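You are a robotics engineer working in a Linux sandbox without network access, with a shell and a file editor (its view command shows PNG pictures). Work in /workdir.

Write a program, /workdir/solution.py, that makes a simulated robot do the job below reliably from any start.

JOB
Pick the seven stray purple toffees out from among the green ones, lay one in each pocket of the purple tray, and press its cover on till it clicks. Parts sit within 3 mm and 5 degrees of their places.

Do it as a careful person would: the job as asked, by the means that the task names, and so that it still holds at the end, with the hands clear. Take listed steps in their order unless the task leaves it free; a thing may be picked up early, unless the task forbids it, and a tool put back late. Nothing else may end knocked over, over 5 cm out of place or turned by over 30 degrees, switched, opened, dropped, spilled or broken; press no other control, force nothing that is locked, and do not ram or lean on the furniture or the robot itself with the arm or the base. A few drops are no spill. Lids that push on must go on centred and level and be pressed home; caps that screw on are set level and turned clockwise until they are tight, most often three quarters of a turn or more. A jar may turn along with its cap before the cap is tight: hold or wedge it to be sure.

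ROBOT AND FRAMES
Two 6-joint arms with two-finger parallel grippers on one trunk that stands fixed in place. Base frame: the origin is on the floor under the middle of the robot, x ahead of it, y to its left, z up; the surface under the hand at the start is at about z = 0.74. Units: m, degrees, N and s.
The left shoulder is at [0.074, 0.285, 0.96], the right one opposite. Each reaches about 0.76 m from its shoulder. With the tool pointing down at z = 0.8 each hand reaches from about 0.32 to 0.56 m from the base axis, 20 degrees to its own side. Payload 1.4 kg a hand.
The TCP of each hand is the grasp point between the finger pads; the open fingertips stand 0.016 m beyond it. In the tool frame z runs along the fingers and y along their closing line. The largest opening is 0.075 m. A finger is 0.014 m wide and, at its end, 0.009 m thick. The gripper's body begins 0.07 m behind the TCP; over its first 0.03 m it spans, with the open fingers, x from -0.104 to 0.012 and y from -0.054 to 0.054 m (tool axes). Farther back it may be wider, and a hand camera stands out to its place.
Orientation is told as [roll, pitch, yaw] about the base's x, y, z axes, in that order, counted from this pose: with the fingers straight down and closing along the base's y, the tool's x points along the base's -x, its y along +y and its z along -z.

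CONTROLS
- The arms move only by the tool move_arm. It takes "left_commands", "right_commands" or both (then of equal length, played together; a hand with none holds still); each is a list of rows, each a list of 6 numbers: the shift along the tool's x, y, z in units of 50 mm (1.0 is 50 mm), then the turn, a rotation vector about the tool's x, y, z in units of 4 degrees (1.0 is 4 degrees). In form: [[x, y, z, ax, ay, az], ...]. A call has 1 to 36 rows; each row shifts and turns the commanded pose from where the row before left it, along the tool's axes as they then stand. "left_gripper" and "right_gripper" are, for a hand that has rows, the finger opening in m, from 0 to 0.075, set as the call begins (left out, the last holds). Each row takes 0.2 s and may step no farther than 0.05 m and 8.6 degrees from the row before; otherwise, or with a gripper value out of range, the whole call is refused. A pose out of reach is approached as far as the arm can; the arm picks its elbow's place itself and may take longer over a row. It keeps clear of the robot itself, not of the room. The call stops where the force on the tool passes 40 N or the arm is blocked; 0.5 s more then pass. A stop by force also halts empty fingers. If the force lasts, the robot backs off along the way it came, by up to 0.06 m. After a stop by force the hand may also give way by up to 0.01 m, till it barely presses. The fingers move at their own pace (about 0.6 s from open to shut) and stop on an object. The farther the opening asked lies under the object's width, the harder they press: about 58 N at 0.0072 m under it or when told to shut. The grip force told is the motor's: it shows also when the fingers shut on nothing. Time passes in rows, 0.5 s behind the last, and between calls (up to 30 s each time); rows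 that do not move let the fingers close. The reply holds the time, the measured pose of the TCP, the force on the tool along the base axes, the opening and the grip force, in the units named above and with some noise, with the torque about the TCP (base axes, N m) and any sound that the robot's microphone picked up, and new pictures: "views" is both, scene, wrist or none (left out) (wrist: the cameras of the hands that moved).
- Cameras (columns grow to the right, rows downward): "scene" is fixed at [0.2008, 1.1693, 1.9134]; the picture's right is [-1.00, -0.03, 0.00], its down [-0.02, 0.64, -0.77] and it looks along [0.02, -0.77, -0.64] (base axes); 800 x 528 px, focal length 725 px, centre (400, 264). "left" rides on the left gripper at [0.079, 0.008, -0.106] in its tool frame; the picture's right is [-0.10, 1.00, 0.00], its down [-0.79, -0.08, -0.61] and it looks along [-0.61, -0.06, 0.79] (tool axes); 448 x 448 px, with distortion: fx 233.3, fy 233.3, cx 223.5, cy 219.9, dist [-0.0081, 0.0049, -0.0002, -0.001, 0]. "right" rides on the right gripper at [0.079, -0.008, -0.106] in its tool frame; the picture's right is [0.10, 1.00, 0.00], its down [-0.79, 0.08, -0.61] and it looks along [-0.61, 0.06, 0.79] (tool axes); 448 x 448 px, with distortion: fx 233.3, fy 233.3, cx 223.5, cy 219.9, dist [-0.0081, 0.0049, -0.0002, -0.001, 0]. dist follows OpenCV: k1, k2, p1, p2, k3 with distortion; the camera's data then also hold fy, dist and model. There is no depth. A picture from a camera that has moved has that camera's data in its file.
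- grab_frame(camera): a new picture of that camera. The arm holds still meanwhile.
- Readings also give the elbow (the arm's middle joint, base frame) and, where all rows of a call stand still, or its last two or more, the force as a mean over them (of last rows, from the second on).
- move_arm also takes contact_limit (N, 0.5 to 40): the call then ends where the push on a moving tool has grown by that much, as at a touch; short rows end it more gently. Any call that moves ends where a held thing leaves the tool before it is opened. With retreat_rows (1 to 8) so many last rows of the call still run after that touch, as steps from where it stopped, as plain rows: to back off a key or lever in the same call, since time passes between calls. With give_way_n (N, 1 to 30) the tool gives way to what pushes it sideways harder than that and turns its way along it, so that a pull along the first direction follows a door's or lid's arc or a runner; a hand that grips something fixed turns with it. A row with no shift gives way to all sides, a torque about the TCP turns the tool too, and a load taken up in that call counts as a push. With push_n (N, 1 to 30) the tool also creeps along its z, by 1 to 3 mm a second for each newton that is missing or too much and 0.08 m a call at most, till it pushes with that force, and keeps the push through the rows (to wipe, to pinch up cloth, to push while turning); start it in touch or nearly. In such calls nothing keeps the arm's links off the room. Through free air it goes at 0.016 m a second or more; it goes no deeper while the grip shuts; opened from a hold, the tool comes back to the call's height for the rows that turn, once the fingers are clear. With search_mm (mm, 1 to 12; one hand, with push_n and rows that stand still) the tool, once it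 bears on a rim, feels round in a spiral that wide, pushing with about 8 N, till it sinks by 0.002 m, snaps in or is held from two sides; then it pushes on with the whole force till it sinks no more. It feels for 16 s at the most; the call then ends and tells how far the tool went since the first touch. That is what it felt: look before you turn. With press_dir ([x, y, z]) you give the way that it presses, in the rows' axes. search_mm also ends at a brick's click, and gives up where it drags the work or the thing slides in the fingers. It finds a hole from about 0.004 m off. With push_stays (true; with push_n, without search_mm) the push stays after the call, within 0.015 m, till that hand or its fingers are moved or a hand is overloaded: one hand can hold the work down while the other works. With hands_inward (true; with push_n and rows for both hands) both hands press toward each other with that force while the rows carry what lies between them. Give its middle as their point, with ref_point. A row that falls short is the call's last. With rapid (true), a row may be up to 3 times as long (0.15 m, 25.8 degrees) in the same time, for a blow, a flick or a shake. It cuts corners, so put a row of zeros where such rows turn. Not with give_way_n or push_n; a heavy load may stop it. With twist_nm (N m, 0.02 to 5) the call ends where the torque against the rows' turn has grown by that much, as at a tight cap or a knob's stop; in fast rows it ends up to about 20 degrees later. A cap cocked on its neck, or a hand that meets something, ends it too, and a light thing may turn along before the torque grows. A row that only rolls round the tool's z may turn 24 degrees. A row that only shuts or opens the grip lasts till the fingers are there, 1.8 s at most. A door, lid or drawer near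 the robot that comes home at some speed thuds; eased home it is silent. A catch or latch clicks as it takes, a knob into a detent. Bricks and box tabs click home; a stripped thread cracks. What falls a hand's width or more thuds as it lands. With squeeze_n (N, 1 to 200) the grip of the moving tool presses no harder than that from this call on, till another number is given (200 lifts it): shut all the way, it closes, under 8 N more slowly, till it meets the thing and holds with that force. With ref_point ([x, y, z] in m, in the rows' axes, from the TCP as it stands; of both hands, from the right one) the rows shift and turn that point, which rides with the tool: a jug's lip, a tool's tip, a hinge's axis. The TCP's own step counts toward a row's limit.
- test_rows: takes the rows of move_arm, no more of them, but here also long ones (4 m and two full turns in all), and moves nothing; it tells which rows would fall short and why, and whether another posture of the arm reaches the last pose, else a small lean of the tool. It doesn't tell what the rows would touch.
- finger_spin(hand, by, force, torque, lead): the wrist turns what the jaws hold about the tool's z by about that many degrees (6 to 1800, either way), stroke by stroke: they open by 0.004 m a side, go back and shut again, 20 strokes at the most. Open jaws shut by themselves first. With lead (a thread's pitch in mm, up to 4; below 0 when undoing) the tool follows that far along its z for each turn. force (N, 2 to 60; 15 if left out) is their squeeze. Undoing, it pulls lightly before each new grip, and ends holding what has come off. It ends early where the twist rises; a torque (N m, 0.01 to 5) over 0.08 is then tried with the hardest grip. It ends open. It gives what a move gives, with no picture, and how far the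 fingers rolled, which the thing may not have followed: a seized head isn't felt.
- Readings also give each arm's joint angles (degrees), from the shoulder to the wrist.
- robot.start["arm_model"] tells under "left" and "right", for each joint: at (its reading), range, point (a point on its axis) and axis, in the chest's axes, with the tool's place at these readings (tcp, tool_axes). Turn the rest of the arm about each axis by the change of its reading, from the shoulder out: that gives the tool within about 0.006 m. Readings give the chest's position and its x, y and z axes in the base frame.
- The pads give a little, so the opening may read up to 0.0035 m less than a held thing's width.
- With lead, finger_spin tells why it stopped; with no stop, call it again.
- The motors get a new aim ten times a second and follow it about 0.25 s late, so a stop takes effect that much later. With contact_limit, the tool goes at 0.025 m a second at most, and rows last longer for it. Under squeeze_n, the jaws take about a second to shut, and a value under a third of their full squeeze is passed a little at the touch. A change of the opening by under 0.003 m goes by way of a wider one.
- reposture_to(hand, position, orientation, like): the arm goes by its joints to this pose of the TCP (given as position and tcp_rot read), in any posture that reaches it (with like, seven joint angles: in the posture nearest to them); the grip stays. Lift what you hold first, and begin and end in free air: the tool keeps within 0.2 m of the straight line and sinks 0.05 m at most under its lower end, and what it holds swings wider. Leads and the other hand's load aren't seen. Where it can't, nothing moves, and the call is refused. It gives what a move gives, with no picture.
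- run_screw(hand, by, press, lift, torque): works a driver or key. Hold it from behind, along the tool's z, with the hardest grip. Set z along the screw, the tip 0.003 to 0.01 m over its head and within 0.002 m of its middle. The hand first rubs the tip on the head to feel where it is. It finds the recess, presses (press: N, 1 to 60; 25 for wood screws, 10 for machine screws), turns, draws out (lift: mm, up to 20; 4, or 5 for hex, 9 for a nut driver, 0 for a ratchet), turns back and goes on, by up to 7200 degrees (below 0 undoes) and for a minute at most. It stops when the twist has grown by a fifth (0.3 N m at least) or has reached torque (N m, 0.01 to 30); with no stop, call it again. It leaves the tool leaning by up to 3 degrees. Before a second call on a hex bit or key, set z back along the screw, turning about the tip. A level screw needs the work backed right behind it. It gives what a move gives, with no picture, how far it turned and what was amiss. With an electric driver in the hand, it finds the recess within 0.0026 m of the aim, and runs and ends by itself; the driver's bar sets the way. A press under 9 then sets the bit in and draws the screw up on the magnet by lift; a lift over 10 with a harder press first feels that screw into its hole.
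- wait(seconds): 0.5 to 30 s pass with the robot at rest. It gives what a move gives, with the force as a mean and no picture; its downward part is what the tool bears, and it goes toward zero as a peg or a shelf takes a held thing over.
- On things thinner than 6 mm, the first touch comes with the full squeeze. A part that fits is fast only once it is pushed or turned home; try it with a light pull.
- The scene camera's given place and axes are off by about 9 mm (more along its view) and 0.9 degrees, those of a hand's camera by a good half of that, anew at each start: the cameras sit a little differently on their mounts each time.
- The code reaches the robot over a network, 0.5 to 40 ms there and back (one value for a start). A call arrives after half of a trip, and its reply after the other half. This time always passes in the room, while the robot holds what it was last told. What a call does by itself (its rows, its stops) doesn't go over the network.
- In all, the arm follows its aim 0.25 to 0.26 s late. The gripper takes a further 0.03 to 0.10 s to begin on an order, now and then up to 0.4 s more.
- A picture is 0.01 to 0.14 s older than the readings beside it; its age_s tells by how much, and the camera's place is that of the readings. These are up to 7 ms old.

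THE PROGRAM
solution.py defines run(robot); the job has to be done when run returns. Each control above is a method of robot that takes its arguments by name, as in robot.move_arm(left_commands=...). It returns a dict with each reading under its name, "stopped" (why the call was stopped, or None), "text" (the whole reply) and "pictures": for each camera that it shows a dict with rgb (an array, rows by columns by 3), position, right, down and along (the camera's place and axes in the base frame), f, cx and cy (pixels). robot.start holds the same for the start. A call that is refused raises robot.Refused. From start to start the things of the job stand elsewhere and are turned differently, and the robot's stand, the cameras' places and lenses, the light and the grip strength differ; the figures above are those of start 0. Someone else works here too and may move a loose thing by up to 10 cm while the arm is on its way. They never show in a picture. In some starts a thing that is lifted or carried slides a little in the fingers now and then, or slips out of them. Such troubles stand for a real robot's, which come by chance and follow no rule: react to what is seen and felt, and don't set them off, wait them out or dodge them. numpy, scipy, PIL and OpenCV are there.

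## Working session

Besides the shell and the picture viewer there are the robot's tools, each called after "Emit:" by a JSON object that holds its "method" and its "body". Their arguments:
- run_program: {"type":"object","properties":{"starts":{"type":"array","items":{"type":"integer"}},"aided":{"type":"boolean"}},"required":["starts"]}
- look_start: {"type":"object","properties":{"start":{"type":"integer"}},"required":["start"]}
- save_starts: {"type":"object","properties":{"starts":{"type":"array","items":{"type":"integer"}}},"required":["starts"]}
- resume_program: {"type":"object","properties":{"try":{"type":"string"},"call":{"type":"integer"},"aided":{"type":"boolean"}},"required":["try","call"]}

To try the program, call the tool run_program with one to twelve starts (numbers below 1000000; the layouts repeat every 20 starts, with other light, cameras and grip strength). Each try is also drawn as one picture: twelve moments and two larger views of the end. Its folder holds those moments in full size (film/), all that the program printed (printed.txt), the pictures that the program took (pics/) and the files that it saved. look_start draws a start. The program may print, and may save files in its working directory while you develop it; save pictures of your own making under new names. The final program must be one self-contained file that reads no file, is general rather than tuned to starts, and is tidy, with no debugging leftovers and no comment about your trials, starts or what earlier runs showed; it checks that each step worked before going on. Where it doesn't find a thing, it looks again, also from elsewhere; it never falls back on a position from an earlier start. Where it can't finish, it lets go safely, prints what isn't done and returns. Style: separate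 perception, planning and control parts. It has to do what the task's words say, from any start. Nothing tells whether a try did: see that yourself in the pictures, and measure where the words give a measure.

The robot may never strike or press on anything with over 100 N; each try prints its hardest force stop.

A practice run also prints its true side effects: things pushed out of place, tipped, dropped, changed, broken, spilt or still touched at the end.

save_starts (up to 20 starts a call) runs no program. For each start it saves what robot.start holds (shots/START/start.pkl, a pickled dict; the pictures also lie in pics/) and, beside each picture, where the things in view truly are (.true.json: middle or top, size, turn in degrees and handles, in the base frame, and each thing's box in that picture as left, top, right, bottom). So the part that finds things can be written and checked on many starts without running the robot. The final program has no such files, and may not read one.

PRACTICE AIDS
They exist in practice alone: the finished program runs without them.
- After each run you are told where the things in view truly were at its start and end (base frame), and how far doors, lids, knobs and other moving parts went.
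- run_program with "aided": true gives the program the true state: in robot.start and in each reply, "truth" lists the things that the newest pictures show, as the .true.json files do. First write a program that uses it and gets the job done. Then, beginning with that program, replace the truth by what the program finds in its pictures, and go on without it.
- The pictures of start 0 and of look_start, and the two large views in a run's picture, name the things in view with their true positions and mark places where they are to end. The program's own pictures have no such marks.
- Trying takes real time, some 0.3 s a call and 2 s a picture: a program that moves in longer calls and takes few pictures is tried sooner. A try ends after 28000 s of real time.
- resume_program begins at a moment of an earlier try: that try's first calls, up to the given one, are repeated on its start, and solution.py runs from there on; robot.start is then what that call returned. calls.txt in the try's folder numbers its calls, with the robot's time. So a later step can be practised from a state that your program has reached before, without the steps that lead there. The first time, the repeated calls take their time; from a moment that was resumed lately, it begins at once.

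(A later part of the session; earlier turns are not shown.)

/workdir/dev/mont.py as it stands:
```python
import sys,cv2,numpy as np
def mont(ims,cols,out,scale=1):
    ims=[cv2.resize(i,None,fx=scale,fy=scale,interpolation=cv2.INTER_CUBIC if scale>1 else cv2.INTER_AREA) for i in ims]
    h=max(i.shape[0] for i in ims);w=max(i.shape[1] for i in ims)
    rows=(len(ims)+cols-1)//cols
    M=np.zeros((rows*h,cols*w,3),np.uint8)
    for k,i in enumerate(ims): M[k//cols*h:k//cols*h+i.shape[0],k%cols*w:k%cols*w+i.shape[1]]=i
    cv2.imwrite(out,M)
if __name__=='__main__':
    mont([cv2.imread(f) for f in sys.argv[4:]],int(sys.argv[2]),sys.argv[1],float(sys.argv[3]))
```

```bash
cd /workdir; cat dev/p3.py | sed -n 351,690p; cat dev/harness.py
```

```text
        """The right hand's pose that has its load this high above a place on the tray, by the newest picture."""
        self.check_hold(self.right)
        self.follow_tray()
        return shifted(self.tray @ place @ self.right.load.tool, z=height)

    def misfit(self, place, points):
        """How far these points of the right hand's load are from where they belong on the tray."""
        return transform(inverse(self.tray @ place) @ self.right.pose() @ inverse(self.right.load.tool), points) - points

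    def deliver(self, step):
        """Do a step that takes the load to the tray; while the load is still held, look for the tray and try again."""
        for _ in range(2):
            try:
                return step()
            except Setback as setback:
                check(self.right.holds(), str(setback))
                print("Trying again:", setback)
                self.right.rise(max(0.835 - self.right.pose()[2, 3], 0), look=False)
                self.locate_tray()
        return step()

    def put_in_pocket(self):
        """Hold the toffee level over a pocket with the fingertips just clear of the deck, and let go."""
        hand, load = self.right, self.right.load
        pocket = need(best_place(hand, load.tool, self.pockets(), RELEASE_OPENING), "no empty pocket is within reach")
        place = inverse(self.tray) @ pocket
        number = min(self.empty, key=lambda number: apart(SEATS[number], place))

        def aim(extra=0.0):
            tool = self.aim_at_tray(place, 0)
            lowest = finger_points(tool, 2 * TOFFEE_HALF[0])[:, 2].min()
            return shifted(tool, z=max(TABLE_Z + DECK_H + 2 * MM - lowest, 2 * MM) + extra)

        def lined_up(tolerance):
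            def test(off):
                misfit = self.misfit(place, np.array([(0, 0, 0), (0, TOFFEE_HALF[1], 0)]))
                turned = np.abs(misfit[1] - misfit[0]).max() / TOFFEE_HALF[1]
                return np.abs(misfit[0, :2]).max() < tolerance and turned < 1.5 * DEG and abs(off[2, 3]) < 2 * tolerance
            return test

        stage = shifted(pocket @ load.tool, z=60 * MM)
        hand.swing(shifted(stage, x=max(25 * MM - hand.past_plate(stage), 0)))
        hand.go(aim(18 * MM), step=0.015)
        hand.steer(lambda: aim(8 * MM), lined_up(2 * MM), tries=3)
        check(hand.steer(aim, lined_up(1 * MM), tries=5) or hand.steer(aim, lined_up(1.6 * MM), tries=5),
              "the hand won't settle over the pocket")
        dbg('misfit', self.misfit(place, np.zeros(3)) / MM, 'way', yaw_of(place) / DEG, 'lean', np.arcsin(-load.tool[2, 0]) / DEG, 'tips', (finger_points(hand.pose(), 0.031)[:, 2].min() - 0.754) / MM)
        hand.grip(hand.read("width") + 6 * MM)
        hand.load = None
        self.empty.remove(number)
        self.follow_tray()
        dbg('RELEASED', number)
        landed = self.follow_seated(number)
        hand.rise(LIFT, look=False)
        check(landed, "a toffee doesn't show in its pocket")

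    def fill_pocket(self, toffee, most):
        """Take the toffee to an empty pocket with the right hand; False if there is no way that costs at most so much."""
        hand = self.right
        move = can_grip(hand, self.bins[hand] @ toffee) and self.plan(hand, toffee, self.pockets(), most)
        if move:
            self.pick(hand, move)
            self.deliver(self.put_in_pocket)
            self.note_success()
        return bool(move)

    def bring_nearer(self, hand, toffee, most):
        """Lay the toffee on a clear place where the right hand can grip it well; False if the hand can't."""
        def has_room(tool):
            return seen.room(finger_points(tool, RELEASE_OPENING)) > -1 * MM and seen.clears_stand(body_points(tool, RELEASE_OPENING))

        if not can_grip(hand, self.bin_for(hand) @ toffee):
            return False
        seen = self.look_into_bin(hand)
        places = clear_places(seen, self.right, self.bins[self.right], self.pockets())
        dbg('places', [(round(c), (p[:2, 3] / MM).round().astype(int).tolist(), round(yaw_of(p) / DEG)) for c, p in places])
        move = places and self.plan(hand, toffee, [(cost, seen.bin @ place) for cost, place in places], 2 * most, has_room=has_room)
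        if not move:
            return False
        self.pick(hand, move)
        self.lay_in_bin(hand, inverse(seen.bin) @ move.place)
        self.note_success()
        return True

    def lay_in_bin(self, hand, place):
        """Lay the held toffee on the place, after a look at it past the toffee."""
        above = shifted(self.bins[hand] @ place @ hand.load.tool, z=LIFT + 4 * MM)
        away = flattened(above @ pose(FINGERS_DOWN))[:2, 0]
        lookouts = [shifted(above, *away * way * MM, up * MM) for way, up in ((55, 5), (40, 25), (25, 50))]
        lookouts = [tool for tool in lookouts if hand.reaches(tool, RELEASE_OPENING) and hand.past_plate(tool) > 0]
        hand.swing(lookouts[0] if lookouts else above)
        self.check_hold(hand)
        check(self.follow_bin(hand, 30 * MM), "the bin has moved")
        place = self.bins[hand] @ place
        if lookouts:
            place = roomiest_place_near(place, Surroundings(hand.eye, self.bins[hand], self.tray, place[:3, 3], 0.07))
            hand.go(shifted(place @ hand.load.tool, z=LIFT), look=False)
        self.set_down(hand, place @ hand.load.tool)
        self.loose.append(inverse(self.bins[hand]) @ place)

    def slide(self, hand, draw):
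        """Press the fingertips on a thing and draw it along."""
        hand.go(shifted(draw.tool, z=12 * MM), look=False)
        hand.nudge(gap(hand.pose(), shifted(draw.tool, z=-4.5 * MM)), step=0.005, look=False)
        hand.draw(draw.shift)
        hand.rise(LIFT, look=False)

    def slide_free(self, hand, toffee, anyhow):
        """Draw the toffee to where it is better to grip, with the fingertips on its back; False if the hand can't."""
        if not presses_on(hand, self.bin_for(hand) @ toffee):
            return False
        seen, hands = self.examine(hand, toffee), (self.right, self.left)
        draw = plan_slide(hand, seen, hands, np.inf if anyhow else grip_cost(seen.toffee, seen, hands))
        dbg('slide', hand.side, draw and draw.shift / MM)
        if draw is None:
            return False
        hand.swing(shifted(draw.tool, z=LIFT), opening=SLIDING_OPENING)
        found = follow_toffee(hand.eye, self.wrapper, seen.toffee)
        check(found is not None or hand.past_plate(hand.pose()) < 0, "a toffee is gone")
        found = seen.toffee if found is None else flattened(found)
        self.slide(hand, draw._replace(tool=found @ inverse(seen.toffee) @ draw.tool))
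        self.loose.append(inverse(seen.bin) @ shifted(found, *draw.shift))
        return True

    def turns_had(self, toffee):
        return sum(apart(toffee, other) < 35 * MM for other in self.tried)

    def move_on(self, toffee):
        """Take the toffee one step towards a pocket. One that is hard to grip waits until the easy ones have made room."""
        def grips(most):
            direct = [partial(self.fill_pocket, toffee, most)]
            by_stages = [partial(self.bring_nearer, hand, toffee, most) for hand in (self.left, self.right)]
            return direct + by_stages if turn % 2 else by_stages + direct

        turn = self.turns_had(toffee)
        self.tried.append(toffee)
        slides = [partial(self.slide_free, hand, toffee, turn % 3 == 0) for hand in (self.right, self.left)]
        if turn > 0:
            steps = slides + grips(60) if turn % 3 == 0 else grips(24) + slides + grips(60)
            check(any(step() for step in steps), "there is no way to grip a toffee")
        elif not self.fill_pocket(toffee, 16):
            self.loose.append(toffee)

    def fill_tray(self):
        """Bring loose toffees to the tray until a look shows one in every pocket."""
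        for _ in range(4):
            on_tray = self.inspect_tray()
            if len(self.seated) == len(SEATS):
                return
            if not on_tray:
                self.draw_tray_out()
            self.survey(on_tray)
            self.draw_bin_out()
            for _ in range(20):
                if self.loose and self.empty:
                    self.loose.sort(key=lambda toffee: (self.turns_had(toffee), self.right.arm.distance(
                        (self.bins[self.right] @ toffee)[:3, 3])))
                    dbg('NEXT', (self.bins[self.right] @ self.loose[0])[:3, 3] / MM, yaw_of(self.bins[self.right] @ self.loose[0]) / DEG, self.turns_had(self.loose[0]))
                    self.move_on(self.loose.pop(0))
        raise Setback("the tray doesn't get full")

    def off_centre(self, number):
        """A seated toffee's shift across and along its pocket, and its turn."""
        off = inverse(SEATS[number]) @ self.seated[number]
        return np.r_[off[:2, 3], wrap(yaw_of(off), np.pi)]

    def askew(self, shift, turn):
        return [number for number in self.seated
                if np.linalg.norm(self.off_centre(number)[:2]) > shift or abs(self.off_centre(number)[2]) > turn]

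    def centre_toffee(self, number):
        """Pinch a seated toffee lightly and shift it to the middle of its pocket."""
        hand = self.right
        pinch = need(plan_pinch(hand, self.tray @ self.seated[number]), "a pocket is out of reach")
        seat = max(both_ways(SEATS[number]), key=lambda way: way[:3, 0] @ self.seated[number][:3, 0])

        def toffee():
            self.follow_tray()
            check(self.follow_seated(number), "a toffee is gone")
            return self.tray @ self.seated[number]

        def astride(height):
            """The fingers on both sides of the toffee, a little towards the pocket's middle to spare its neighbours."""
            there = toffee()
            across = np.clip(-0.4 * (inverse(seat) @ self.seated[number])[0, 3], -1 * MM, 1 * MM)
            return shifted(there @ pose(pos=(across, 0, 0)) @ pinch, z=height)

        def centred():
            hold = inverse(toffee()) @ hand.pose()
            hold[2, 3] = pinch[2, 3]
            return self.tray @ seat @ hold

        dbg('CENTRE', number)
        hand.swing(shifted(self.tray @ self.seated[number] @ pinch, z=45 * MM), opening=PINCH_OPENING)
        hand.go(astride(14 * MM), step=0.015)
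        hand.steer(lambda: astride(8 * MM), within(3 * MM, 1 * MM, 2 * MM, 2 * DEG), tries=5)
        hand.steer(lambda: astride(0), within(3 * MM, 1.5 * MM, 0.8 * MM, 2 * DEG), tries=5)
        hand.grip(25 * MM, rest=6, squeeze_n=3)
        hand.steer(centred, within(0.7 * MM, 0.9 * MM, 3 * MM, 2 * DEG), tries=6)
        hand.grip(PINCH_OPENING, rest=4)
        toffee()
        hand.rise(LIFT, look=False)

    def centre_toffees(self):
        for shift in np.array([1.8, 2, 2.2, 2.4, 2.6]) * MM:
            self.fill_tray()
            askew = self.askew(shift, 3.5 * DEG)
            if not askew:
                return
            for number in askew:
                self.centre_toffee(number)
        self.fill_tray()

    # The cover

    def search_cover(self):
        """Look for the cover beyond the tray, then on the tray, then farther round."""
        tray_x, tray_y = self.tray[:2, 3]
        for x, y in ((0.52, tray_y), (tray_x, tray_y), (0.4, tray_y), (0.52, tray_y + 0.17), (0.6, tray_y), (0.35, tray_y + 0.25)):
            if self.look_at(self.right, (x, y, TABLE_Z + HANDLE_H), 0.24, rise=0.33):
                cover = find_cover(self.right.eye, (x, y), 0.2)
                if cover is not None:
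                    return flattened(cover)
        return None

    def locate_cover(self):
        return need(self.search_cover(), "the cover is not to be seen")

    def grip_cover(self, cover, grip):
        hand = self.right

        def above(height):
            """With the fingers down at the handle, too little of the cover may show to follow it."""
            nonlocal cover
            found = follow_cover(hand.eye, cover)
            check(found is not None or height == 0, "the cover has moved")
            cover = cover if found is None else found
            return shifted(flattened(cover) @ grip.tool, z=height)

        hand.swing(shifted(cover @ grip.tool, z=38 * MM), opening=grip.opening)
        check(hand.steer(lambda: above(27 * MM), within(4 * MM, 3 * MM, 5 * MM, 2.5 * DEG)), "the hand won't settle")
        hand.nudge(gap(hand.pose(), flattened(cover) @ grip.tool), step=0.01)
        hand.steer(lambda: above(0), within(2 * MM, 2 * MM, 2 * MM, 1.5 * DEG), tries=4)
        hand.grip(0, rest=6, squeeze_n=45)
        check(hand.holds(), "the grip missed the handle")
        above(0)
        hand.load = Load(inverse(cover) @ hand.pose(), hand.reading())

    def bring_cover_nearer(self, cover):
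        hand = self.right
        move = need(plan_cover_relay(hand, cover, self.tray, self.bins[hand]), "the cover is out of reach")
        dbg('cover relay', gap(cover, move.place) / ([MM] * 3 + [DEG] * 3), move.grip.opening, np.arcsin(-move.grip.tool[2, 0]) / DEG)
        self.grip_cover(cover, move.grip)
        tool = move.place @ inverse(cover) @ hand.pose()
        hand.rise(10 * MM, look=False)
        check(hand.holds(), "the load slipped out")
        self.set_down(hand, tool)

    def take_cover(self):
        """Grip the cover across its handle and lift it, after bringing it nearer if need be."""
        for _ in range(4):
            cover = self.locate_cover()
            grip = min(closing_grips(self.right, cover, self.tray), key=lambda grip: grip.cost, default=None)
            if grip is not None:
                self.grip_cover(cover, grip)
                self.right.rise(COVER_LIFT)
                return self.check_hold(self.right)
            self.bring_cover_nearer(cover)
        raise Setback("the cover is out of reach")

    def press_cover_on(self):
        hand = self.right
        home = need(best_place(hand, hand.load.tool, [(0, shifted(self.tray, z=COVER_HOME_H))], 30 * MM), "the tray is out of reach")
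        place = inverse(self.tray) @ home

        def lined_up(height, tolerance, _):
            off = self.misfit(place, COVER_RIM)
            return np.abs(off[:, :2]).max() < tolerance and np.abs(off[:, 2] - height).max() < 3 * MM

        hand.swing(shifted(home @ hand.load.tool, z=55 * MM))
        hand.go(self.aim_at_tray(place, 26 * MM))
        for height, tolerance in np.array([(16, 1.2), (11, 1.2), (11, 1.6)]) * MM:
            hand.steer(partial(self.aim_at_tray, place, height), partial(lined_up, height, tolerance), tries=4)
        hand.sounds.clear()
        hand.nudge(gap(hand.pose(), shifted(self.tray @ place @ hand.load.tool, z=2 * MM)), step=0.004)
        pushes = 0
        while not any("snap" in sound or "click" in sound for sound in hand.sounds):
            check(pushes < 9, "the cover didn't click")
            self.aim_at_tray(place, 0)
            dbg('off', self.misfit(place, COVER_RIM).ravel() / MM)
            check(pushes < 2 or self.misfit(place, COVER_RIM)[:, 2].max() < 7 * MM, "the cover has caught on the tray's edge")
            hand.nudge((0, 0, -4 * MM, 0, 0, 0))
            pushes += 1
        hand.nudge((0, 0, -4 * MM, 0, 0, 0), look=False)
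        hand.rise(-1 * MM, look=False)
        self.release(hand)

    def close_tray(self):
        self.take_cover()
        self.deliver(self.press_cover_on)
        self.look_at(self.right, self.tray[:3, 3], 0.27, leans=(-10, 0, 10))
        tray = follow_tray(self.right.eye, self.tray)
        cover = follow_cover(self.right.eye, shifted(self.tray if tray is None else tray, z=COVER_HOME_H))
        cover = self.search_cover() if cover is None else cover
        check(cover is None or apart(cover, self.tray) < 20 * MM, "the cover has come off")

    def persist(self, step, tries):
        """Do the step, and after a setback begin it anew, so many times while no further pocket gets filled."""
        left, most_seated = tries, len(self.seated)
        while left > 0:
            try:
                step()
                return True
            except Setback as setback:
                print("Trying again:", setback)
                with suppress(Setback):
                    self.recover()
            left = tries if len(self.seated) > most_seated else left - 1
            most_seated = max(most_seated, len(self.seated))
        return False

    def run(self):
        if not (self.persist(self.fill_tray, 10) and (self.persist(self.centre_toffees, 3) or self.persist(self.fill_tray, 4))):
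            print("Not done:", len(SEATS) - len(self.seated), "pockets lack a toffee, and the cover is off.")
        elif not self.persist(self.close_tray, 6):
            print("Not done: the cover is not pressed on.")
        else:
            print("Done.")


def run(robot):
    Job(robot).run()


import pickle as _pk, traceback as _tb
class _Spy:
    def __init__(s,r): s._r=r; s.start=r.start; s.Refused=r.Refused; s.log=[('start',{},r.start,'')]
    def __getattr__(s,n):
        f=getattr(s._r,n)
        def g(*a,**k):
            r=f(*a,**k); who='>'.join(x.name for x in _tb.extract_stack()[:-1] if x.filename==g.__code__.co_filename and x.name not in("run","play","send","straight","follow","fill_tray","close_tray","<lambda>","deliver"))
            s.log.append((n,k,r,who)); h='left' if 'left_commands' in k else 'right'
            if n!='test_rows' and h+'_position' in r and (k.get('views')=='wrist' or r['stopped'] or r.get('heard') or ('views' not in k and (not _looks() or any('reach' in a for a in r)))):
                _tr.append(f"{len(s.log)-1} {r['time']} {who} {h[0]} {r[h+'_position']} {r[h+'_tcp_rot']} F{r[h+'_force']} w{r[h+'_width']} g{r[h+'_grasp_force']} {r['stopped'] or ''} {[(a,v) for a,v in r.items() if 'reach' in a or 'sound' in a or 'hear' in a] or ''}")
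            return r
        return g
def _looks():
    import sys
    f=sys._getframe()
    while f is not None:
        if f.f_code.co_name=='play': return f.f_locals['look']
        f=f.f_back
_tr=[]
def dbg(*a): _tr.append('   # '+' '.join(str(np.round(x,2)) if isinstance(x,(np.ndarray,float)) else str(x) for x in a))
_run=run
def run(robot):
    spy=_Spy(robot); np.set_printoptions(suppress=True,linewidth=200)
    try: _run(spy)
    finally:
        _pk.dump(spy.log,open('log.pkl','wb')); open('trace.txt','w').write('\n'.join(_tr)+'\n')
_maps=[]
def dbg_map(s,blue,taken):
    import os
    if os.path.exists('calls.txt') or 'runs' in os.getcwd():
        _maps.append(0); im=np.dstack([np.clip(np.nan_to_num(blue)*200,0,255)]*3).astype('uint8'); im[...,2]=np.maximum(im[...,2],taken*140); cv2.imwrite(f'map{len(_maps):02d}.png',im)
```

```bash
cd /workdir; grep -n -i "seat\|centre" runs/028_start43/trace.txt | tail -20 | cut -c1-200; ls runs/028_start43/pics | tail -40; cat dev/show.py
```

```text
807:442 578.7 persist>centre_toffees>centre_toffee>steer>nudge r [0.3086, -0.3443, 0.7821] [1.7, 9.6, -1.9] F[0.0, -0.1, 1.0] w0.0357 g0.2  
816:444 580.9 persist>centre_toffees>centre_toffee>steer>nudge r [0.3078, -0.3446, 0.7734] [1.7, 9.7, -1.9] F[0.6, 0.2, 0.3] w0.0357 g0.1  
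817:445 581.7 persist>centre_toffees>centre_toffee>steer>nudge r [0.3078, -0.3446, 0.7734] [1.7, 9.7, -1.9] F[0.5, 0.2, 1.7] w0.0357 g0.1  
822:447 584.9 persist>centre_toffees>centre_toffee>grip r [0.3079, -0.345, 0.7733] [1.7, 9.5, -2.0] F[1.0, 0.8, 2.0] w0.0305 g7.0  
827:449 586.5 persist>centre_toffees>centre_toffee>steer>nudge r [0.3076, -0.345, 0.7731] [1.8, 9.5, -1.6] F[2.3, 0.3, 1.0] w0.0305 g6.6  
832:451 588.2 persist>centre_toffees>centre_toffee>steer>nudge r [0.3069, -0.3452, 0.7732] [1.8, 9.4, -1.5] F[1.3, 0.9, -0.1] w0.0305 g7.3  
837:453 589.9 persist>centre_toffees>centre_toffee>steer>nudge r [0.3062, -0.3451, 0.7732] [1.8, 9.4, -1.5] F[1.4, -0.1, 0.2] w0.0305 g6.3  
842:455 591.6 persist>centre_toffees>centre_toffee>steer>nudge r [0.3048, -0.3448, 0.7734] [1.8, 9.5, -1.5] F[1.1, 0.2, -0.1] w0.0305 g6.5  
847:457 593.9 persist>centre_toffees>centre_toffee>grip r [0.3044, -0.3451, 0.7741] [1.5, 9.5, -1.6] F[0.7, -0.4, -0.8] w0.0358 g0.0  
851:458 595.5 persist>centre_toffees>centre_toffee>rise r [0.3024, -0.3444, 0.8359] [1.5, 9.8, -1.6] F[0.0, 1.1, -1.0] w0.0358 g0.0  
852:   # CENTRE 3
853:461 598.3 persist>centre_toffees>centre_toffee>swing r [0.2322, -0.4043, 0.8196] [3.9, 14.3, -1.5] F[1.1, -1.0, -0.6] w0.0358 g0.1  
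854:462 599.0 persist>centre_toffees>centre_toffee>swing r [0.2321, -0.4043, 0.8196] [3.9, 14.3, -1.5] F[1.0, 0.0, -0.5] w0.0358 g0.1  
858:464 601.9 persist>centre_toffees>centre_toffee>go r [0.2386, -0.408, 0.7919] [3.0, 14.5, -1.6] F[0.1, -0.3, 0.1] w0.0358 g0.1  
863:466 604.5 persist>centre_toffees>centre_toffee>steer>nudge r [0.2393, -0.407, 0.7863] [1.8, 13.8, -2.4] F[-0.2, 0.9, 1.3] w0.0358 g0.1  
872:468 606.8 persist>centre_toffees>centre_toffee>steer>nudge r [0.2396, -0.4064, 0.7772] [1.4, 14.0, -2.5] F[0.4, -0.7, 1.2] w0.0358 g0.0  
877:470 609.9 persist>centre_toffees>centre_toffee>grip r [0.2383, -0.4061, 0.7762] [1.2, 14.5, -2.6] F[-0.7, 0.2, 0.4] w0.0294 g5.9  
882:472 612.4 persist>centre_toffees>centre_toffee>grip r [0.2383, -0.4061, 0.7762] [1.3, 14.5, -2.6] F[-1.5, -0.9, 0.5] w0.0356 g0.1  
886:473 614.0 persist>centre_toffees>centre_toffee>rise r [0.2385, -0.4058, 0.8388] [1.3, 14.7, -2.7] F[0.4, 0.4, -1.7] w0.0356 g0.1  
887:476 617.0 persist>centre_toffees>inspect_tray>look_at>swing r [0.3164, -0.351, 0.8646] [-0.5, 19.4, -11.4] F[-2.1, -0.3, 0.5] w0.0003 g21.6  
533_right.json
533_right.png
535_right.json
535_right.png
538_right.json
538_right.png
540_right.json
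540_right.png
542_right.json
542_right.png
544_right.json
544_right.png
546_right.json
546_right.png
548_right.json
548_right.png
550_right.json
550_right.png
552_right.json
552_right.png
554_right.json
554_right.png
556_right.json
556_right.png
566_right.json
566_right.png
568_right.json
568_right.png
571_right.json
571_right.png
573_right.json
573_right.png
575_right.json
575_right.png
577_right.json
577_right.png
579_right.json
579_right.png
580_right.json
580_right.png
import sys,pickle,cv2,numpy as np
from mont import mont
run=sys.argv[1];ids=[int(a) for a in sys.argv[2].split(',')];cols=int(sys.argv[3]);sc=float(sys.argv[4])
box=[int(a) for a in sys.argv[5].split(',')] if len(sys.argv)>5 else [0,0,448,448]
L=pickle.load(open(f'/workdir/runs/{run}/log.pkl','rb'));ims=[]
for i in ids:
    for c,p in L[i][2].get('pictures',{}).items():
        im=((p['rgb'][box[1]:box[3],box[0]:box[2],::-1]/255.)**.7*255).astype('uint8');im=cv2.resize(im,None,fx=sc,fy=sc,interpolation=cv2.INTER_CUBIC if sc>1 else cv2.INTER_AREA)
        cv2.putText(im,str(i),(3,16),0,.6,(0,255,255),2);ims.append(im)
mont(ims,cols,'/workdir/tmp/a.png')
```

```bash
cd /workdir; sed -n 887,915p runs/028_start43/trace.txt | cut -c1-200; cd dev; python3 show.py 028_start43 476,516,518,520 2 1.5
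```

```text
476 617.0 persist>centre_toffees>inspect_tray>look_at>swing r [0.3164, -0.351, 0.8646] [-0.5, 19.4, -11.4] F[-2.1, -0.3, 0.5] w0.0003 g21.6  
   # level match_tray 1 [ 271.05 -341.19  740.  ] -92.21 152 370 [-1.   -4.87 -7.99] True
   # print [ 0.    0.   -0.75] 0.94
   # OFFSET 0 [ 1.5   0.75 -0.75]
   # print [ 0.25 -0.25  0.  ] 0.92
   # OFFSET 1 [0.   0.25 0.  ]
   # print [-0.5  -0.25  0.  ] 0.92
   # OFFSET 2 [ 0.   -0.26  0.75]
   # print [-1.    0.    0.75] 0.91
   # OFFSET 3 [-1.75  0.51  0.  ]
   # print [-2.25 -0.25  0.  ] 0.94
   # OFFSET 4 [-1.73 -0.24  0.  ]
   # print [-0.25  0.    0.  ] 0.94
   # OFFSET 5 [-0.5  -1.01  0.75]
   # print [ 1.25 -0.5   0.  ] 0.94
   # OFFSET 6 [ 1.5  -0.25  0.  ]
   # POCKETS [] [0, 1, 2, 3, 4, 5, 6] []
   # toffee [ 304.8  -385.66  767.99] 88.16 0.78 None
   # toffee [ 308.24 -299.71  767.01] 87.45 0.78 None
   # toffee [ 234.99 -359.38  771.5 ] 87.62 0.89 None
   # toffee [ 236.82 -319.42  772.72] 86.91 0.89 None
   # print [ 2.   -2.5  -2.25] 0.9
   # toffee [ 237.01 -402.57  768.9 ] 87.03 0.61 [ 233.55 -403.19  758.     87.75]
   # toffee [ 239.23 -279.81  774.99] 86.88 0.83 None
   # toffee [ 305.77 -341.13  754.95] 88.95 0.72 None
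478 621.7 persist>take_cover>locate_cover>search_cover>look_at>swing r [0.4969, -0.3425, 0.902] [0.8, -5.0, -5.5] F[-1.4, -0.7, 0.3] w0.0041 g0.0  
   # cover [ 511.5  -356.29  732.06] [2.   0.44] 124.88 0.85
480 624.8 persist>take_cover>grip_cover>swing r [0.5105, -0.3586, 0.8284] [4.0, -3.1, 34.2] F[-2.1, 0.0, -0.1] w0.0359 g0.1  
   # cover [ 510.3  -359.25  731.68] [ 1.05 -0.07] 124.82 0.77
```

View /workdir/tmp/a.png

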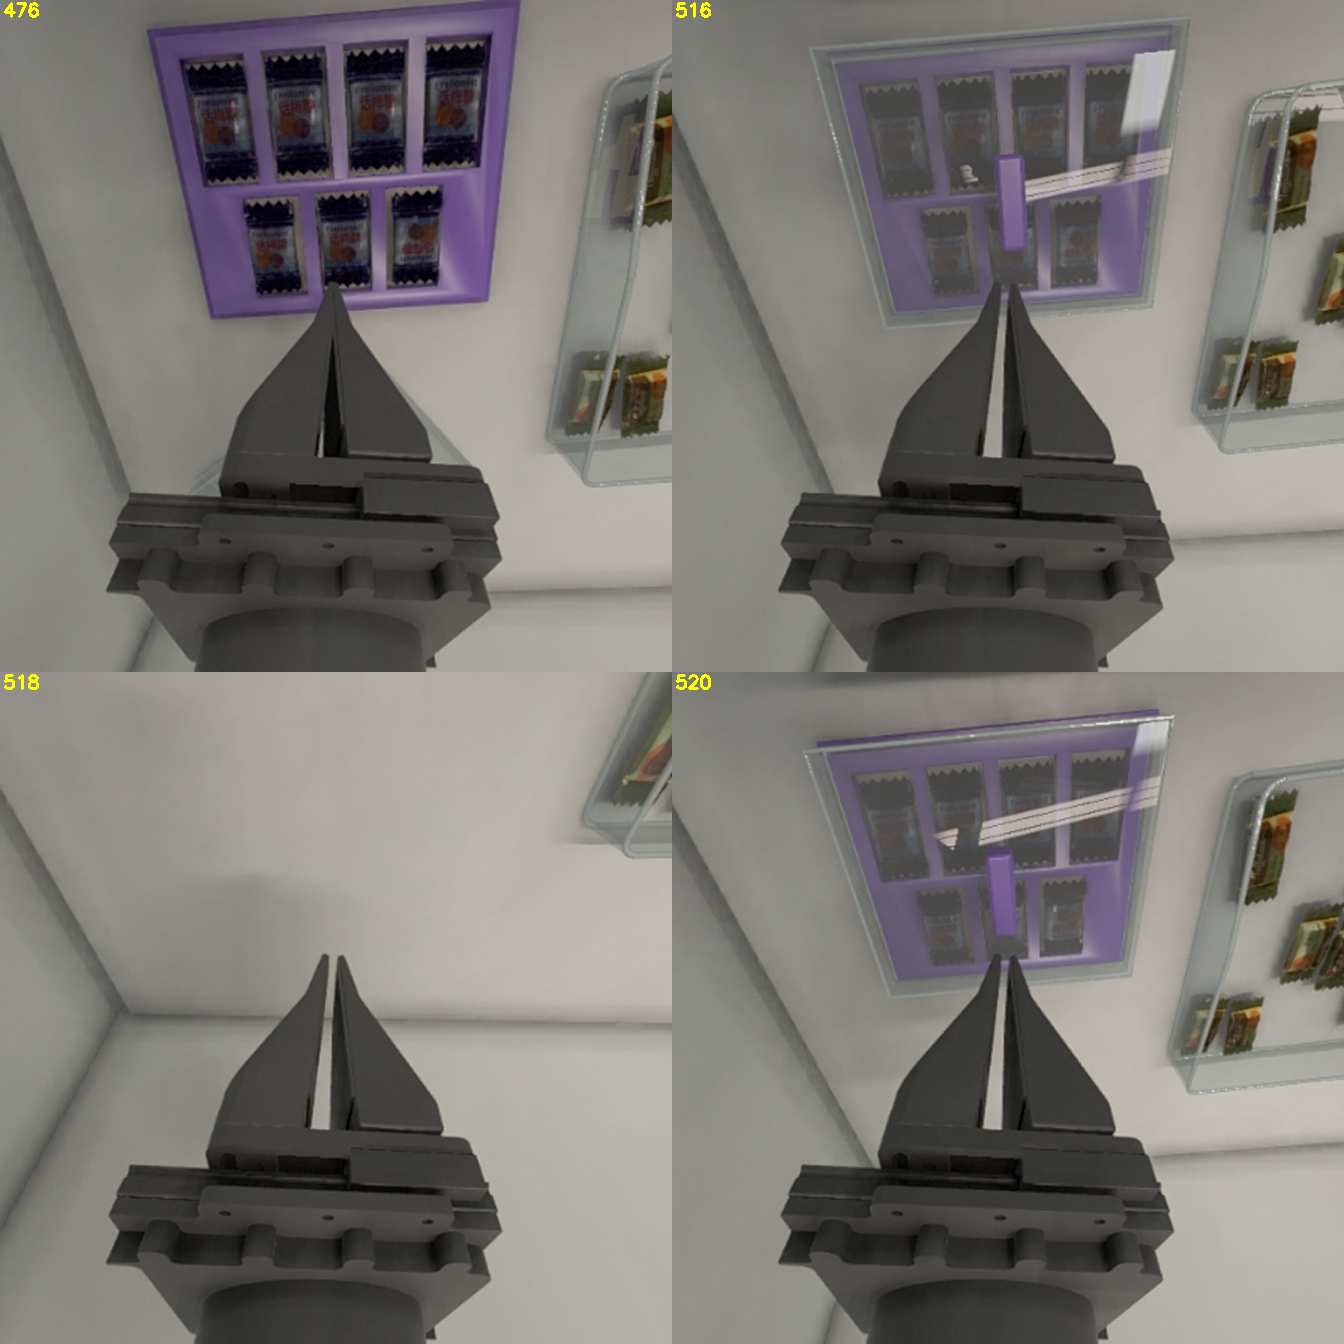

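```bash
cd /workdir; sed -n 1,420p dev/p1.py
```

```text
"""Sort the purple toffees into the tasting tray and press its cover on.

The joint readings are degrees off and the hand cameras sit loosely, so every
fine step is steered by pictures: outlines of the parts are fitted to the hand
camera's image, and the camera is tied to the tool by finding the fingertips.
The right hand fills and closes the tray; the left hand brings within its reach
the toffees that lie too far away.

Lengths are in metres and angles in radians. Poses are 4 x 4 matrices.
"""
from collections import namedtuple
from contextlib import suppress
from dataclasses import dataclass
from functools import cached_property, partial
from itertools import product

import cv2
import numpy as np
from scipy.ndimage import map_coordinates
from scipy.spatial.transform import Rotation

MM = 1e-3
DEG = np.pi / 180

# The parts. A toffee's frame is at its middle, those of the others lie under theirs.
TABLE_Z = 0.74
TOFFEE_HALF = np.array([15.5, 30, 8]) * MM
BIN_HALF, BIN_WALL = np.array([160, 135]) * MM, 4 * MM
LYING_Z = TABLE_Z + BIN_WALL + TOFFEE_HALF[2]
BIN_RIM_PROFILE = np.array([(-135, -27), (35, 50)]) * MM    # height over y: the front is lower
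TRAY_HALF = np.array([101, 85]) * MM
DECK_HALF = np.array([94.2, 78.3]) * MM
FLANGE_H, POCKET_FLOOR_H, DECK_H = 4.7 * MM, 6.2 * MM, 14 * MM
POCKET_HALF = np.array([17.7, 32.3]) * MM
LINER_INSET = 1.15 * MM
POCKETS = np.array([(44.2 * (i - 1.5), -36.1) for i in range(4)]
                   + [(44.2 * (i - 1), 36.1) for i in range(3)]) * MM
COVER_HALF = np.array([98, 82, 14.4]) * MM
HANDLE_HALF, HANDLE_ROUNDING = np.array([7.7, 25.7, 10.8]) * MM, 3 * MM
HANDLE_H = 2 * COVER_HALF[2] + HANDLE_HALF[2]
COVER_HOME_H = 6 * MM

# The robot. The plate that carries the arms overhangs the table's near edge.
FINGERS_DOWN = np.diag([-1.0, 1.0, -1.0])
FULL_OPENING = 75 * MM
FINGER_REACH, FINGER_HALF_WIDTH = 14 * MM, 7 * MM
FINGER_STEPS = ((-7, 7, 9, 14), (-34, 7, 14, 4), (-42, 7, 22, -13))    # in mm: from x, to x, thickness, end z
SEEN_TIP = np.array([7.5, 1.7, 12.7]) * MM
PLATE_X, PLATE_Z = 0.165, 0.865
STAND_Z = 0.875     # the top of the display that stands to the left of the bin
FREE_X, FREE_Y = 0.66, -0.44    # the walls ahead and on the right stand beyond these lines


# ------------------------------------------------------------------ geometry

def rotation(vector):
    return Rotation.from_rotvec(vector).as_matrix()


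def rotvec(matrix):
    return Rotation.from_matrix(matrix).as_rotvec()


def pose(rot=np.eye(3), pos=(0, 0, 0)):
    frame = np.eye(4)
    frame[:3, :3], frame[:3, 3] = rot, pos
    return frame


def flat_pose(x, y, z, yaw):
    return pose(rotation([0, 0, yaw]), (x, y, z))


def inverse(frame):
    return pose(frame[:3, :3].T, -frame[:3, :3].T @ frame[:3, 3])


def transform(frame, points):
    return np.asarray(points) @ frame[:3, :3].T + frame[:3, 3]


def small_move(six):
    return pose(rotation(six[3:]), six[:3])


def shifted(frame, x=0.0, y=0.0, z=0.0):
    return pose(frame[:3, :3], frame[:3, 3] + (x, y, z))


def gap(frame, goal):
    """Shift and turn, along the base axes, that take frame to goal."""
    return np.r_[goal[:3, 3] - frame[:3, 3], rotvec(goal[:3, :3] @ frame[:3, :3].T)]


def moved(frame, six):
    return pose(rotation(six[3:]) @ frame[:3, :3], frame[:3, 3] + six[:3])


def apart(frame, other):
    """The level distance between two poses."""
    return np.linalg.norm(frame[:2, 3] - other[:2, 3])


def yaw_of(frame):
    return np.arctan2(frame[1, 0], frame[0, 0])


def flattened(frame):
    return flat_pose(*frame[:3, 3], np.arctan2(-frame[0, 1], frame[1, 1]))


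def both_ways(frame):
    """A symmetric part's pose and the same turned by half a turn."""
    return [frame, frame @ flat_pose(0, 0, 0, np.pi)]


def wrap(angle, period=2 * np.pi):
    return (angle + period / 2) % period - period / 2


def orthonormal(matrix):
    u, _, vt = np.linalg.svd(matrix)
    return u @ vt


def tool_pose(pos, yaw, lean=0.0):
    """Fingers down; a positive lean points them away from the hand's camera."""
    return pose(rotation([0, 0, yaw]) @ rotation([0, -lean, 0]) @ FINGERS_DOWN, pos)


def with_z(points, z=0.0):
    return np.concatenate([points, np.broadcast_to(z, points.shape[:-1])[..., None]], axis=-1)


def underside(half):
    """The lower corners of a box."""
    return np.array(list(product((-1, 1), (-1, 1), (-1,)))) * half


SIDES = np.array([(1.0, 0), (-1, 0), (0, 1), (0, -1)])


def rectangle_points(half, step, inset):
    """Points along the sides of a rectangle, with their outward normals."""
    points, normals = [], []
    for normal in SIDES:
        along = np.array([-normal[1], normal[0]])
        reach = np.abs(along) @ half - inset
        spots = np.linspace(-reach, reach, int(2 * reach / step) + 1)[:, None]
        points.append(normal * half + spots * along)
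        normals.append(normal + 0 * spots)
    return np.vstack(points), np.vstack(normals)


def box_silhouette(half, height, eye, step, rounding=0.0):
    """Points on the edges that bound a box as seen from eye, with their normals and directions."""
    centre = np.array([0, 0, height])
    points, normals, directions = [], [], []
    for axis, along in enumerate(np.eye(3)):
        spots = np.arange(step / 2 + rounding - half[axis], half[axis] - rounding - step / 4, step)[:, None]
        for one, other in product((-1, 1), repeat=2):
            faces = np.array([one * np.roll(along, 1), other * np.roll(along, 2)])
            if np.ptp(np.sign(faces @ (eye - centre) - np.abs(faces) @ half)) > 0:
                core = centre + faces.sum(0) * (half - rounding)
                out = np.cross(along, eye - core)
                out *= np.sign(out @ faces.sum(0)) / np.linalg.norm(out)
                points.append(core + rounding * out + spots * along)
                normals.append(out + 0 * spots)
                directions.append(along + 0 * spots)
    return np.vstack(points), np.vstack(normals), np.vstack(directions)


def beyond(frame, half, points):
    """How far the points lie outside a rectangle; negative inside it."""
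    return (np.abs(transform(inverse(frame), points)[..., :2]) - half).max(-1)


SEATS = [flat_pose(x, y, POCKET_FLOOR_H + TOFFEE_HALF[2], 0) for x, y in POCKETS]    # toffees in the tray's frame


def robust_fit(residuals, spreads, scale, start=None, rounds=3):
    """Gauss-Newton with a Cauchy loss and a zero-mean prior of the given spreads."""
    information = np.diag(np.asarray(spreads) ** -2.0)
    x = np.zeros(len(spreads)) if start is None else start
    for _ in range(rounds):
        r = residuals(x)
        jac = np.array([residuals(x + step) - r for step in 1e-6 * np.eye(len(x))]).T / 1e-6
        weight = 1 / (1 + (r / scale) ** 2) / max(scale, 0.6) ** 2
        hessian = jac.T @ (jac * weight[:, None]) + information
        x = x - np.linalg.solve(hessian, jac.T @ (weight * r) + information @ x)
    return x


# ---------------------------------------------------------------- perception

WIDE, NARROW = (9, 6, 4, 2.5), (4, 3, 2.5)    # search radii for edges, in pixels

Fit = namedtuple("Fit", "pose hits")


def sample(image, pixels):
    return map_coordinates(image, [pixels[..., 1], pixels[..., 0]], order=1, cval=np.nan)


class View:
    """A white-balanced picture, scaled so that the table has a brightness of about 1."""

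    def __init__(self, picture):
        self.focal = np.array([picture["f"], picture.get("fy", picture["f"])])
        self.centre = np.array([picture["cx"], picture["cy"]])
        self.dist = np.array(picture.get("dist", np.zeros(5)), float)
        axes = np.array([picture["right"], picture["down"], picture["along"]]).T
        self.pose = pose(orthonormal(axes), picture["position"])
        rgb = np.asarray(picture["rgb"], np.float32)
        pixels = rgb[::3, ::3].reshape(-1, 3)
        grey = pixels[np.ptp(pixels, axis=1) <= max(0.25, np.percentile(
            np.ptp(pixels, axis=1) / (pixels.mean(1) + 1), 20)) * (pixels.mean(1) + 1)]
        light = grey[grey.mean(1) >= 0.6 * np.percentile(grey.mean(1), 90)]
        self.rgb = rgb / np.maximum(np.median(light, axis=0), 1)
        self.red, self.green, self.blue = self.rgb.transpose(2, 0, 1)
        self.soft = cv2.GaussianBlur(self.rgb, (0, 0), 0.8)
        self.purple = (self.soft[..., 2] - self.soft[..., 1]) / (self.soft.mean(2) + 0.1)

    @cached_property
    def wall(self):
        """From 0 to 1: how much bluer than their surroundings the pixels are, as the bin's clear walls make them."""
        tint = self.soft[..., 1:].min(2) - self.soft[..., 0]
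        plain = ((tint > -0.1) & (self.soft[..., 1] > 0.45)).astype(np.float32)
        around = cv2.GaussianBlur(tint * plain, (0, 0), 30) / (cv2.GaussianBlur(plain, (0, 0), 30) + 1e-3)
        return np.clip((tint - around * np.minimum(self.soft[..., 1] / 0.7, 1) - 0.004) / 0.035, 0, 1) * (self.soft[..., 1] > 0.3)

    def project(self, points):
        depth = np.maximum(points[..., 2], 1e-3)
        x, y = points[..., 0] / depth, points[..., 1] / depth
        k1, k2, p1, p2, k3 = self.dist
        r2 = np.minimum(x * x + y * y, 4)
        gain = 1 + r2 * (k1 + r2 * (k2 + r2 * k3))
        bent = np.stack([x * gain + 2 * p1 * x * y + p2 * (r2 + 2 * x * x),
                         y * gain + p1 * (r2 + 2 * y * y) + 2 * p2 * x * y], -1)
        return bent * self.focal + self.centre

    def edges(self, image, frame, points, normals, radius, along=None):
        """The strongest rise in brightness near each model point, along its normal."""
        along = np.cross([0, 0, 1.0], normals) if along is None else along
        at = self.project(transform(frame, points))
        tangent = self.project(transform(frame, points + MM * along)) - at
        tangent /= np.linalg.norm(tangent, axis=1)[:, None] + 1e-9
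        normal = np.c_[-tangent[:, 1], tangent[:, 0]]
        outward = self.project(transform(frame, points + MM * normals)) - at
        normal *= np.sign((normal * outward).sum(1))[:, None]
        steps = np.arange(-radius - 1, radius + 1.01, 0.25)
        line = at[:, None] + steps[None, :, None] * normal[:, None]
        profile = sum(sample(image, line + k * tangent[:, None]) for k in (-0.7, 0, 0.7)) / 3
        rise, steps = np.nan_to_num(profile[:, 8:] - profile[:, :-8]), steps[4:-4]
        peak = rise.max(1)
        near_peak = np.abs(steps - steps[rise.argmax(1)][:, None]) < 2
        weight = np.clip(rise - peak[:, None] / 2, 0, None) * near_peak
        offset = (weight * steps).sum(1) / (weight.sum(1) + 1e-9)
        peak = peak * np.isfinite(profile).all(1) * (np.abs(offset) < radius - 0.5)
        return at + offset[:, None] * normal, normal, peak


class Matches:
    """Model points paired with the picture's edges."""

    def __init__(self, *parts):
        points, pixels, normals, self.good = map(np.concatenate, zip(*parts))
        self.points, self.pixels, self.normals = points[self.good], pixels[self.good], normals[self.good]

    def errors(self, view, frame):
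        return ((view.project(transform(frame, self.points)) - self.pixels) * self.normals).sum(1)

    def hits(self, view, frame, within=1.2):
        """For every model point, whether an edge was found right at it."""
        hit = self.good.copy()
        hit[self.good] = np.abs(self.errors(view, frame)) < within
        return hit


TRAY_BORDER, TRAY_BORDER_OUT = rectangle_points(TRAY_HALF, 5 * MM, 12 * MM)
POCKET_RIM, POCKET_RIM_OUT = rectangle_points(POCKET_HALF, 5 * MM, 5 * MM)
TRAY_RIMS, TRAY_RIMS_OUT = (POCKETS[:, None] + POCKET_RIM).reshape(-1, 2), np.tile(POCKET_RIM_OUT, (len(POCKETS), 1))
DECK = np.array([spot for spot in with_z(np.array(list(product(range(-90, 91, 5), range(-75, 76, 5)))) * MM, DECK_H)
                 if (np.abs(spot[:2] - POCKETS) - POCKET_HALF).max(1).min() > 2.5 * MM])


def match_tray(view, frame, radius):
    """The tray's border, then its pockets; which edge shows depends on where the camera is."""
    eye = inverse(frame)[:3, 3]
    away = TRAY_BORDER_OUT
    flange, deck, eye_at = np.abs(away) @ TRAY_HALF, np.abs(away) @ DECK_HALF, away @ eye[:2]
    side_shows = eye_at > flange
    deck_hides = ~side_shows & ((deck - eye_at) / (eye[2] - DECK_H) > (flange - eye_at) / (eye[2] - FLANGE_H))
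    border = with_z(TRAY_BORDER + away * np.where(deck_hides, deck - flange, 0)[:, None],
                    np.where(side_shows, 0, np.where(deck_hides, DECK_H, FLANGE_H)))
    rim, out = TRAY_RIMS, TRAY_RIMS_OUT
    slope = ((eye[:2] - rim) * out).sum(1) / (eye[2] - DECK_H)
    liner_shows = slope * (DECK_H - POCKET_FLOOR_H) < LINER_INSET
    rim = with_z(rim - out * (LINER_INSET * liner_shows)[:, None], np.where(liner_shows, POCKET_FLOOR_H, DECK_H))
    points = np.vstack([border, rim])
    pixels, normals, rise = view.edges(view.green, frame, points, with_z(np.vstack([away, -out])), radius)
    inside, outside = pixels - 2.5 * normals, pixels + 2.5 * normals
    good = ((rise > 0.1) & (sample(view.purple, inside) > 0.2) & (sample(view.purple, outside) < 0.15)
            & (sample(view.green, outside) > 0.4))
    return Matches((points, pixels, normals, good))


def whole_tray_shows(view, fit):
    """Whether the tray's border pins it down both ways."""
    sides = [fit.hits[:len(TRAY_BORDER)][TRAY_BORDER_OUT @ out > 0.5].mean() for out in SIDES]
    return min(max(sides[:2]), max(sides[2:])) > 0.25 and fit.hits.sum() >= 50


def part_of_tray_shows(view, fit):
    """Whether some of the tray's edges pin it down both ways, and its deck is where they put it."""
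    deck = view.project(transform(fit.pose, DECK))
    purple = sample(view.purple, deck)
    white = (sample(view.green, deck) > 0.6) & (purple < 0.08)
    each_way = fit.hits @ np.abs(np.vstack([TRAY_BORDER_OUT, TRAY_RIMS_OUT]))
    return each_way.sum() >= 30 and each_way.min() >= 6 and white.sum() < 0.2 * (purple > 0.2).sum()


BIN_BORDER, BIN_BORDER_OUT = rectangle_points(BIN_HALF, 8 * MM, 15 * MM)
OFF_THE_WALL = with_z(np.vstack([BIN_BORDER_OUT, -BIN_BORDER_OUT]))


def bin_outlines(eye):
    """Where the tint of the bin's clear walls ends on the outside, then on the inside: at the rim or at the foot."""
    from_inside = eye[..., :2] @ BIN_BORDER_OUT.T < np.abs(BIN_BORDER_OUT) @ BIN_HALF
    rim = np.interp(BIN_BORDER[:, 1], *BIN_RIM_PROFILE)
    heights = np.concatenate([np.where(from_inside, rim, 0), np.where(from_inside, BIN_WALL, rim)], axis=-1)
    return with_z(np.vstack([BIN_BORDER, BIN_BORDER - BIN_WALL * BIN_BORDER_OUT])) + heights[..., None] * (0, 0, 1)


def match_bin(view, frame, radius):
    points = bin_outlines(inverse(frame)[:3, 3])
    pixels, normals, rise = view.edges(-view.wall, frame, points, OFF_THE_WALL, radius)
    inside, outside = sample(view.wall, pixels - 2.5 * normals), sample(view.wall, pixels + 2.5 * normals)
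    return Matches((points, pixels, normals, (rise > 0.15) & (inside - outside > 0.25) & (outside < 0.4)))


def toffee_outline():
    """Points on the two crimps: halfway up each tooth, and along the crimps' sides."""
    ends = [(x, s * 28.25, 0, 0, s, 0) for s in (-1, 1) for x in np.arange(-13.95, 14, 3.1)]
    sides = [(s * 15.4, e * y, 0, s, 0, 0) for e in (-1, 1) for s in (-1, 1) for y in (21, 23, 25, 27)]
    table = np.array(ends + sides, float)
    return table[:, :3] * MM, table[:, 3:]


TOFFEE_EDGE, TOFFEE_EDGE_OUT = toffee_outline()


def match_toffee(view, frame, radius):
    pixels, normals, rise = view.edges(view.blue, frame, TOFFEE_EDGE, TOFFEE_EDGE_OUT, radius)
    inside, outside = pixels - 2.5 * normals, pixels + 2.5 * normals
    dark, light = sample(view.soft[..., 2], inside), sample(view.soft[..., 2], outside)
    crimp = sample(view.purple, inside) > np.where(sample(view.soft[..., 1], inside) < 0.15, -0.02, 0.1)
    good = (rise > 0.07) & (dark < 0.5) & (light > 1.4 * dark) & crimp
    return Matches((TOFFEE_EDGE, pixels, normals, good))


def handle_edges(view, frame, radius):
    points, out, along = box_silhouette(HANDLE_HALF, HANDLE_H, inverse(frame)[:3, 3], 2 * MM, HANDLE_ROUNDING)
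    pixels, normals, rise = view.edges(view.green, frame, points, out, radius, along)
    inside, outside = sample(view.purple, pixels - 2.5 * normals), sample(view.purple, pixels + 2.5 * normals)
    return points, pixels, normals, (rise > 0.06) & (inside > 0.25) & (outside < 0.7 * inside)


def shell_edges(view, frame, radius):
    points, out, along = box_silhouette(COVER_HALF, COVER_HALF[2], inverse(frame)[:3, 3], 5 * MM)
    pixels, normals, rise = view.edges(view.red, frame, points, out, radius, along)
    inside = pixels - 2.5 * normals
    return points, pixels, normals, (rise > 0.03) & (sample(view.green, inside) > 0.45) & (sample(view.purple, inside) < 0.15)


def match_handle(view, frame, radius):
    return Matches(handle_edges(view, frame, radius))


def match_cover(view, frame, radius):
    return Matches(handle_edges(view, frame, radius), shell_edges(view, frame, radius))


def find_fingertips(view, mount, opening):
    """The camera's pose on the tool from where the fingertips show, or None if they are unclear."""
    tips = np.array([SEEN_TIP * (1, side, 1) + (0, side * opening / 2, 0) for side in (-1, 1)])
    zoom, found = 8, []
    for column, row in view.project(transform(inverse(mount), tips)).astype(int):
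        patch = cv2.resize(view.green[row - 35:row + 55, column - 35:column + 35], None,
                           fx=zoom, fy=zoom, interpolation=cv2.INTER_CUBIC)
        dark, light = np.percentile(patch, 6), np.median(patch[:20 * zoom])
        count, labels = cv2.connectedComponents((patch < (dark + light) / 2).astype(np.uint8))
        rows, columns = np.nonzero(labels == np.bincount(labels[-1], minlength=count + 1)[1:].argmax() + 1)
        if light < 1.8 * dark or len(rows) == 0 or rows.min() == 0:
            return None
        point = columns[rows < rows.min() + 1.5 * zoom]
        if np.ptp(point) > 9 * zoom:
            return None
        found.append((column - 35.5 + (point.mean() + 0.5) / zoom, row - 35.5 + rows.min() / zoom))

    def errors(x):
        return (view.project(transform(inverse(moved(mount, x)), tips)) - found).ravel() * 4

    x = robust_fit(errors, [30 * MM] * 3 + [1.5 * DEG] * 3, 2.0, rounds=25)
    plausible = np.abs(x[:3]).max() < 16 * MM and np.abs(x[3:]).max() < 2 * DEG
    return moved(mount, x) if plausible else None


class Eye:
    """A hand's camera, and what it tells about the hand's true tilt and height.

    The reading's error is kept as two tilts, in and across the arm's own vertical
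    plane, and a height. It is learnt from things that are known to lie flat.
    """

    def __init__(self, mount):
        self.mount, self.calibrated = mount, False
        self.error = np.zeros(3)
        self.view = self.reading = self.bearing = self.levelled_at = None
```

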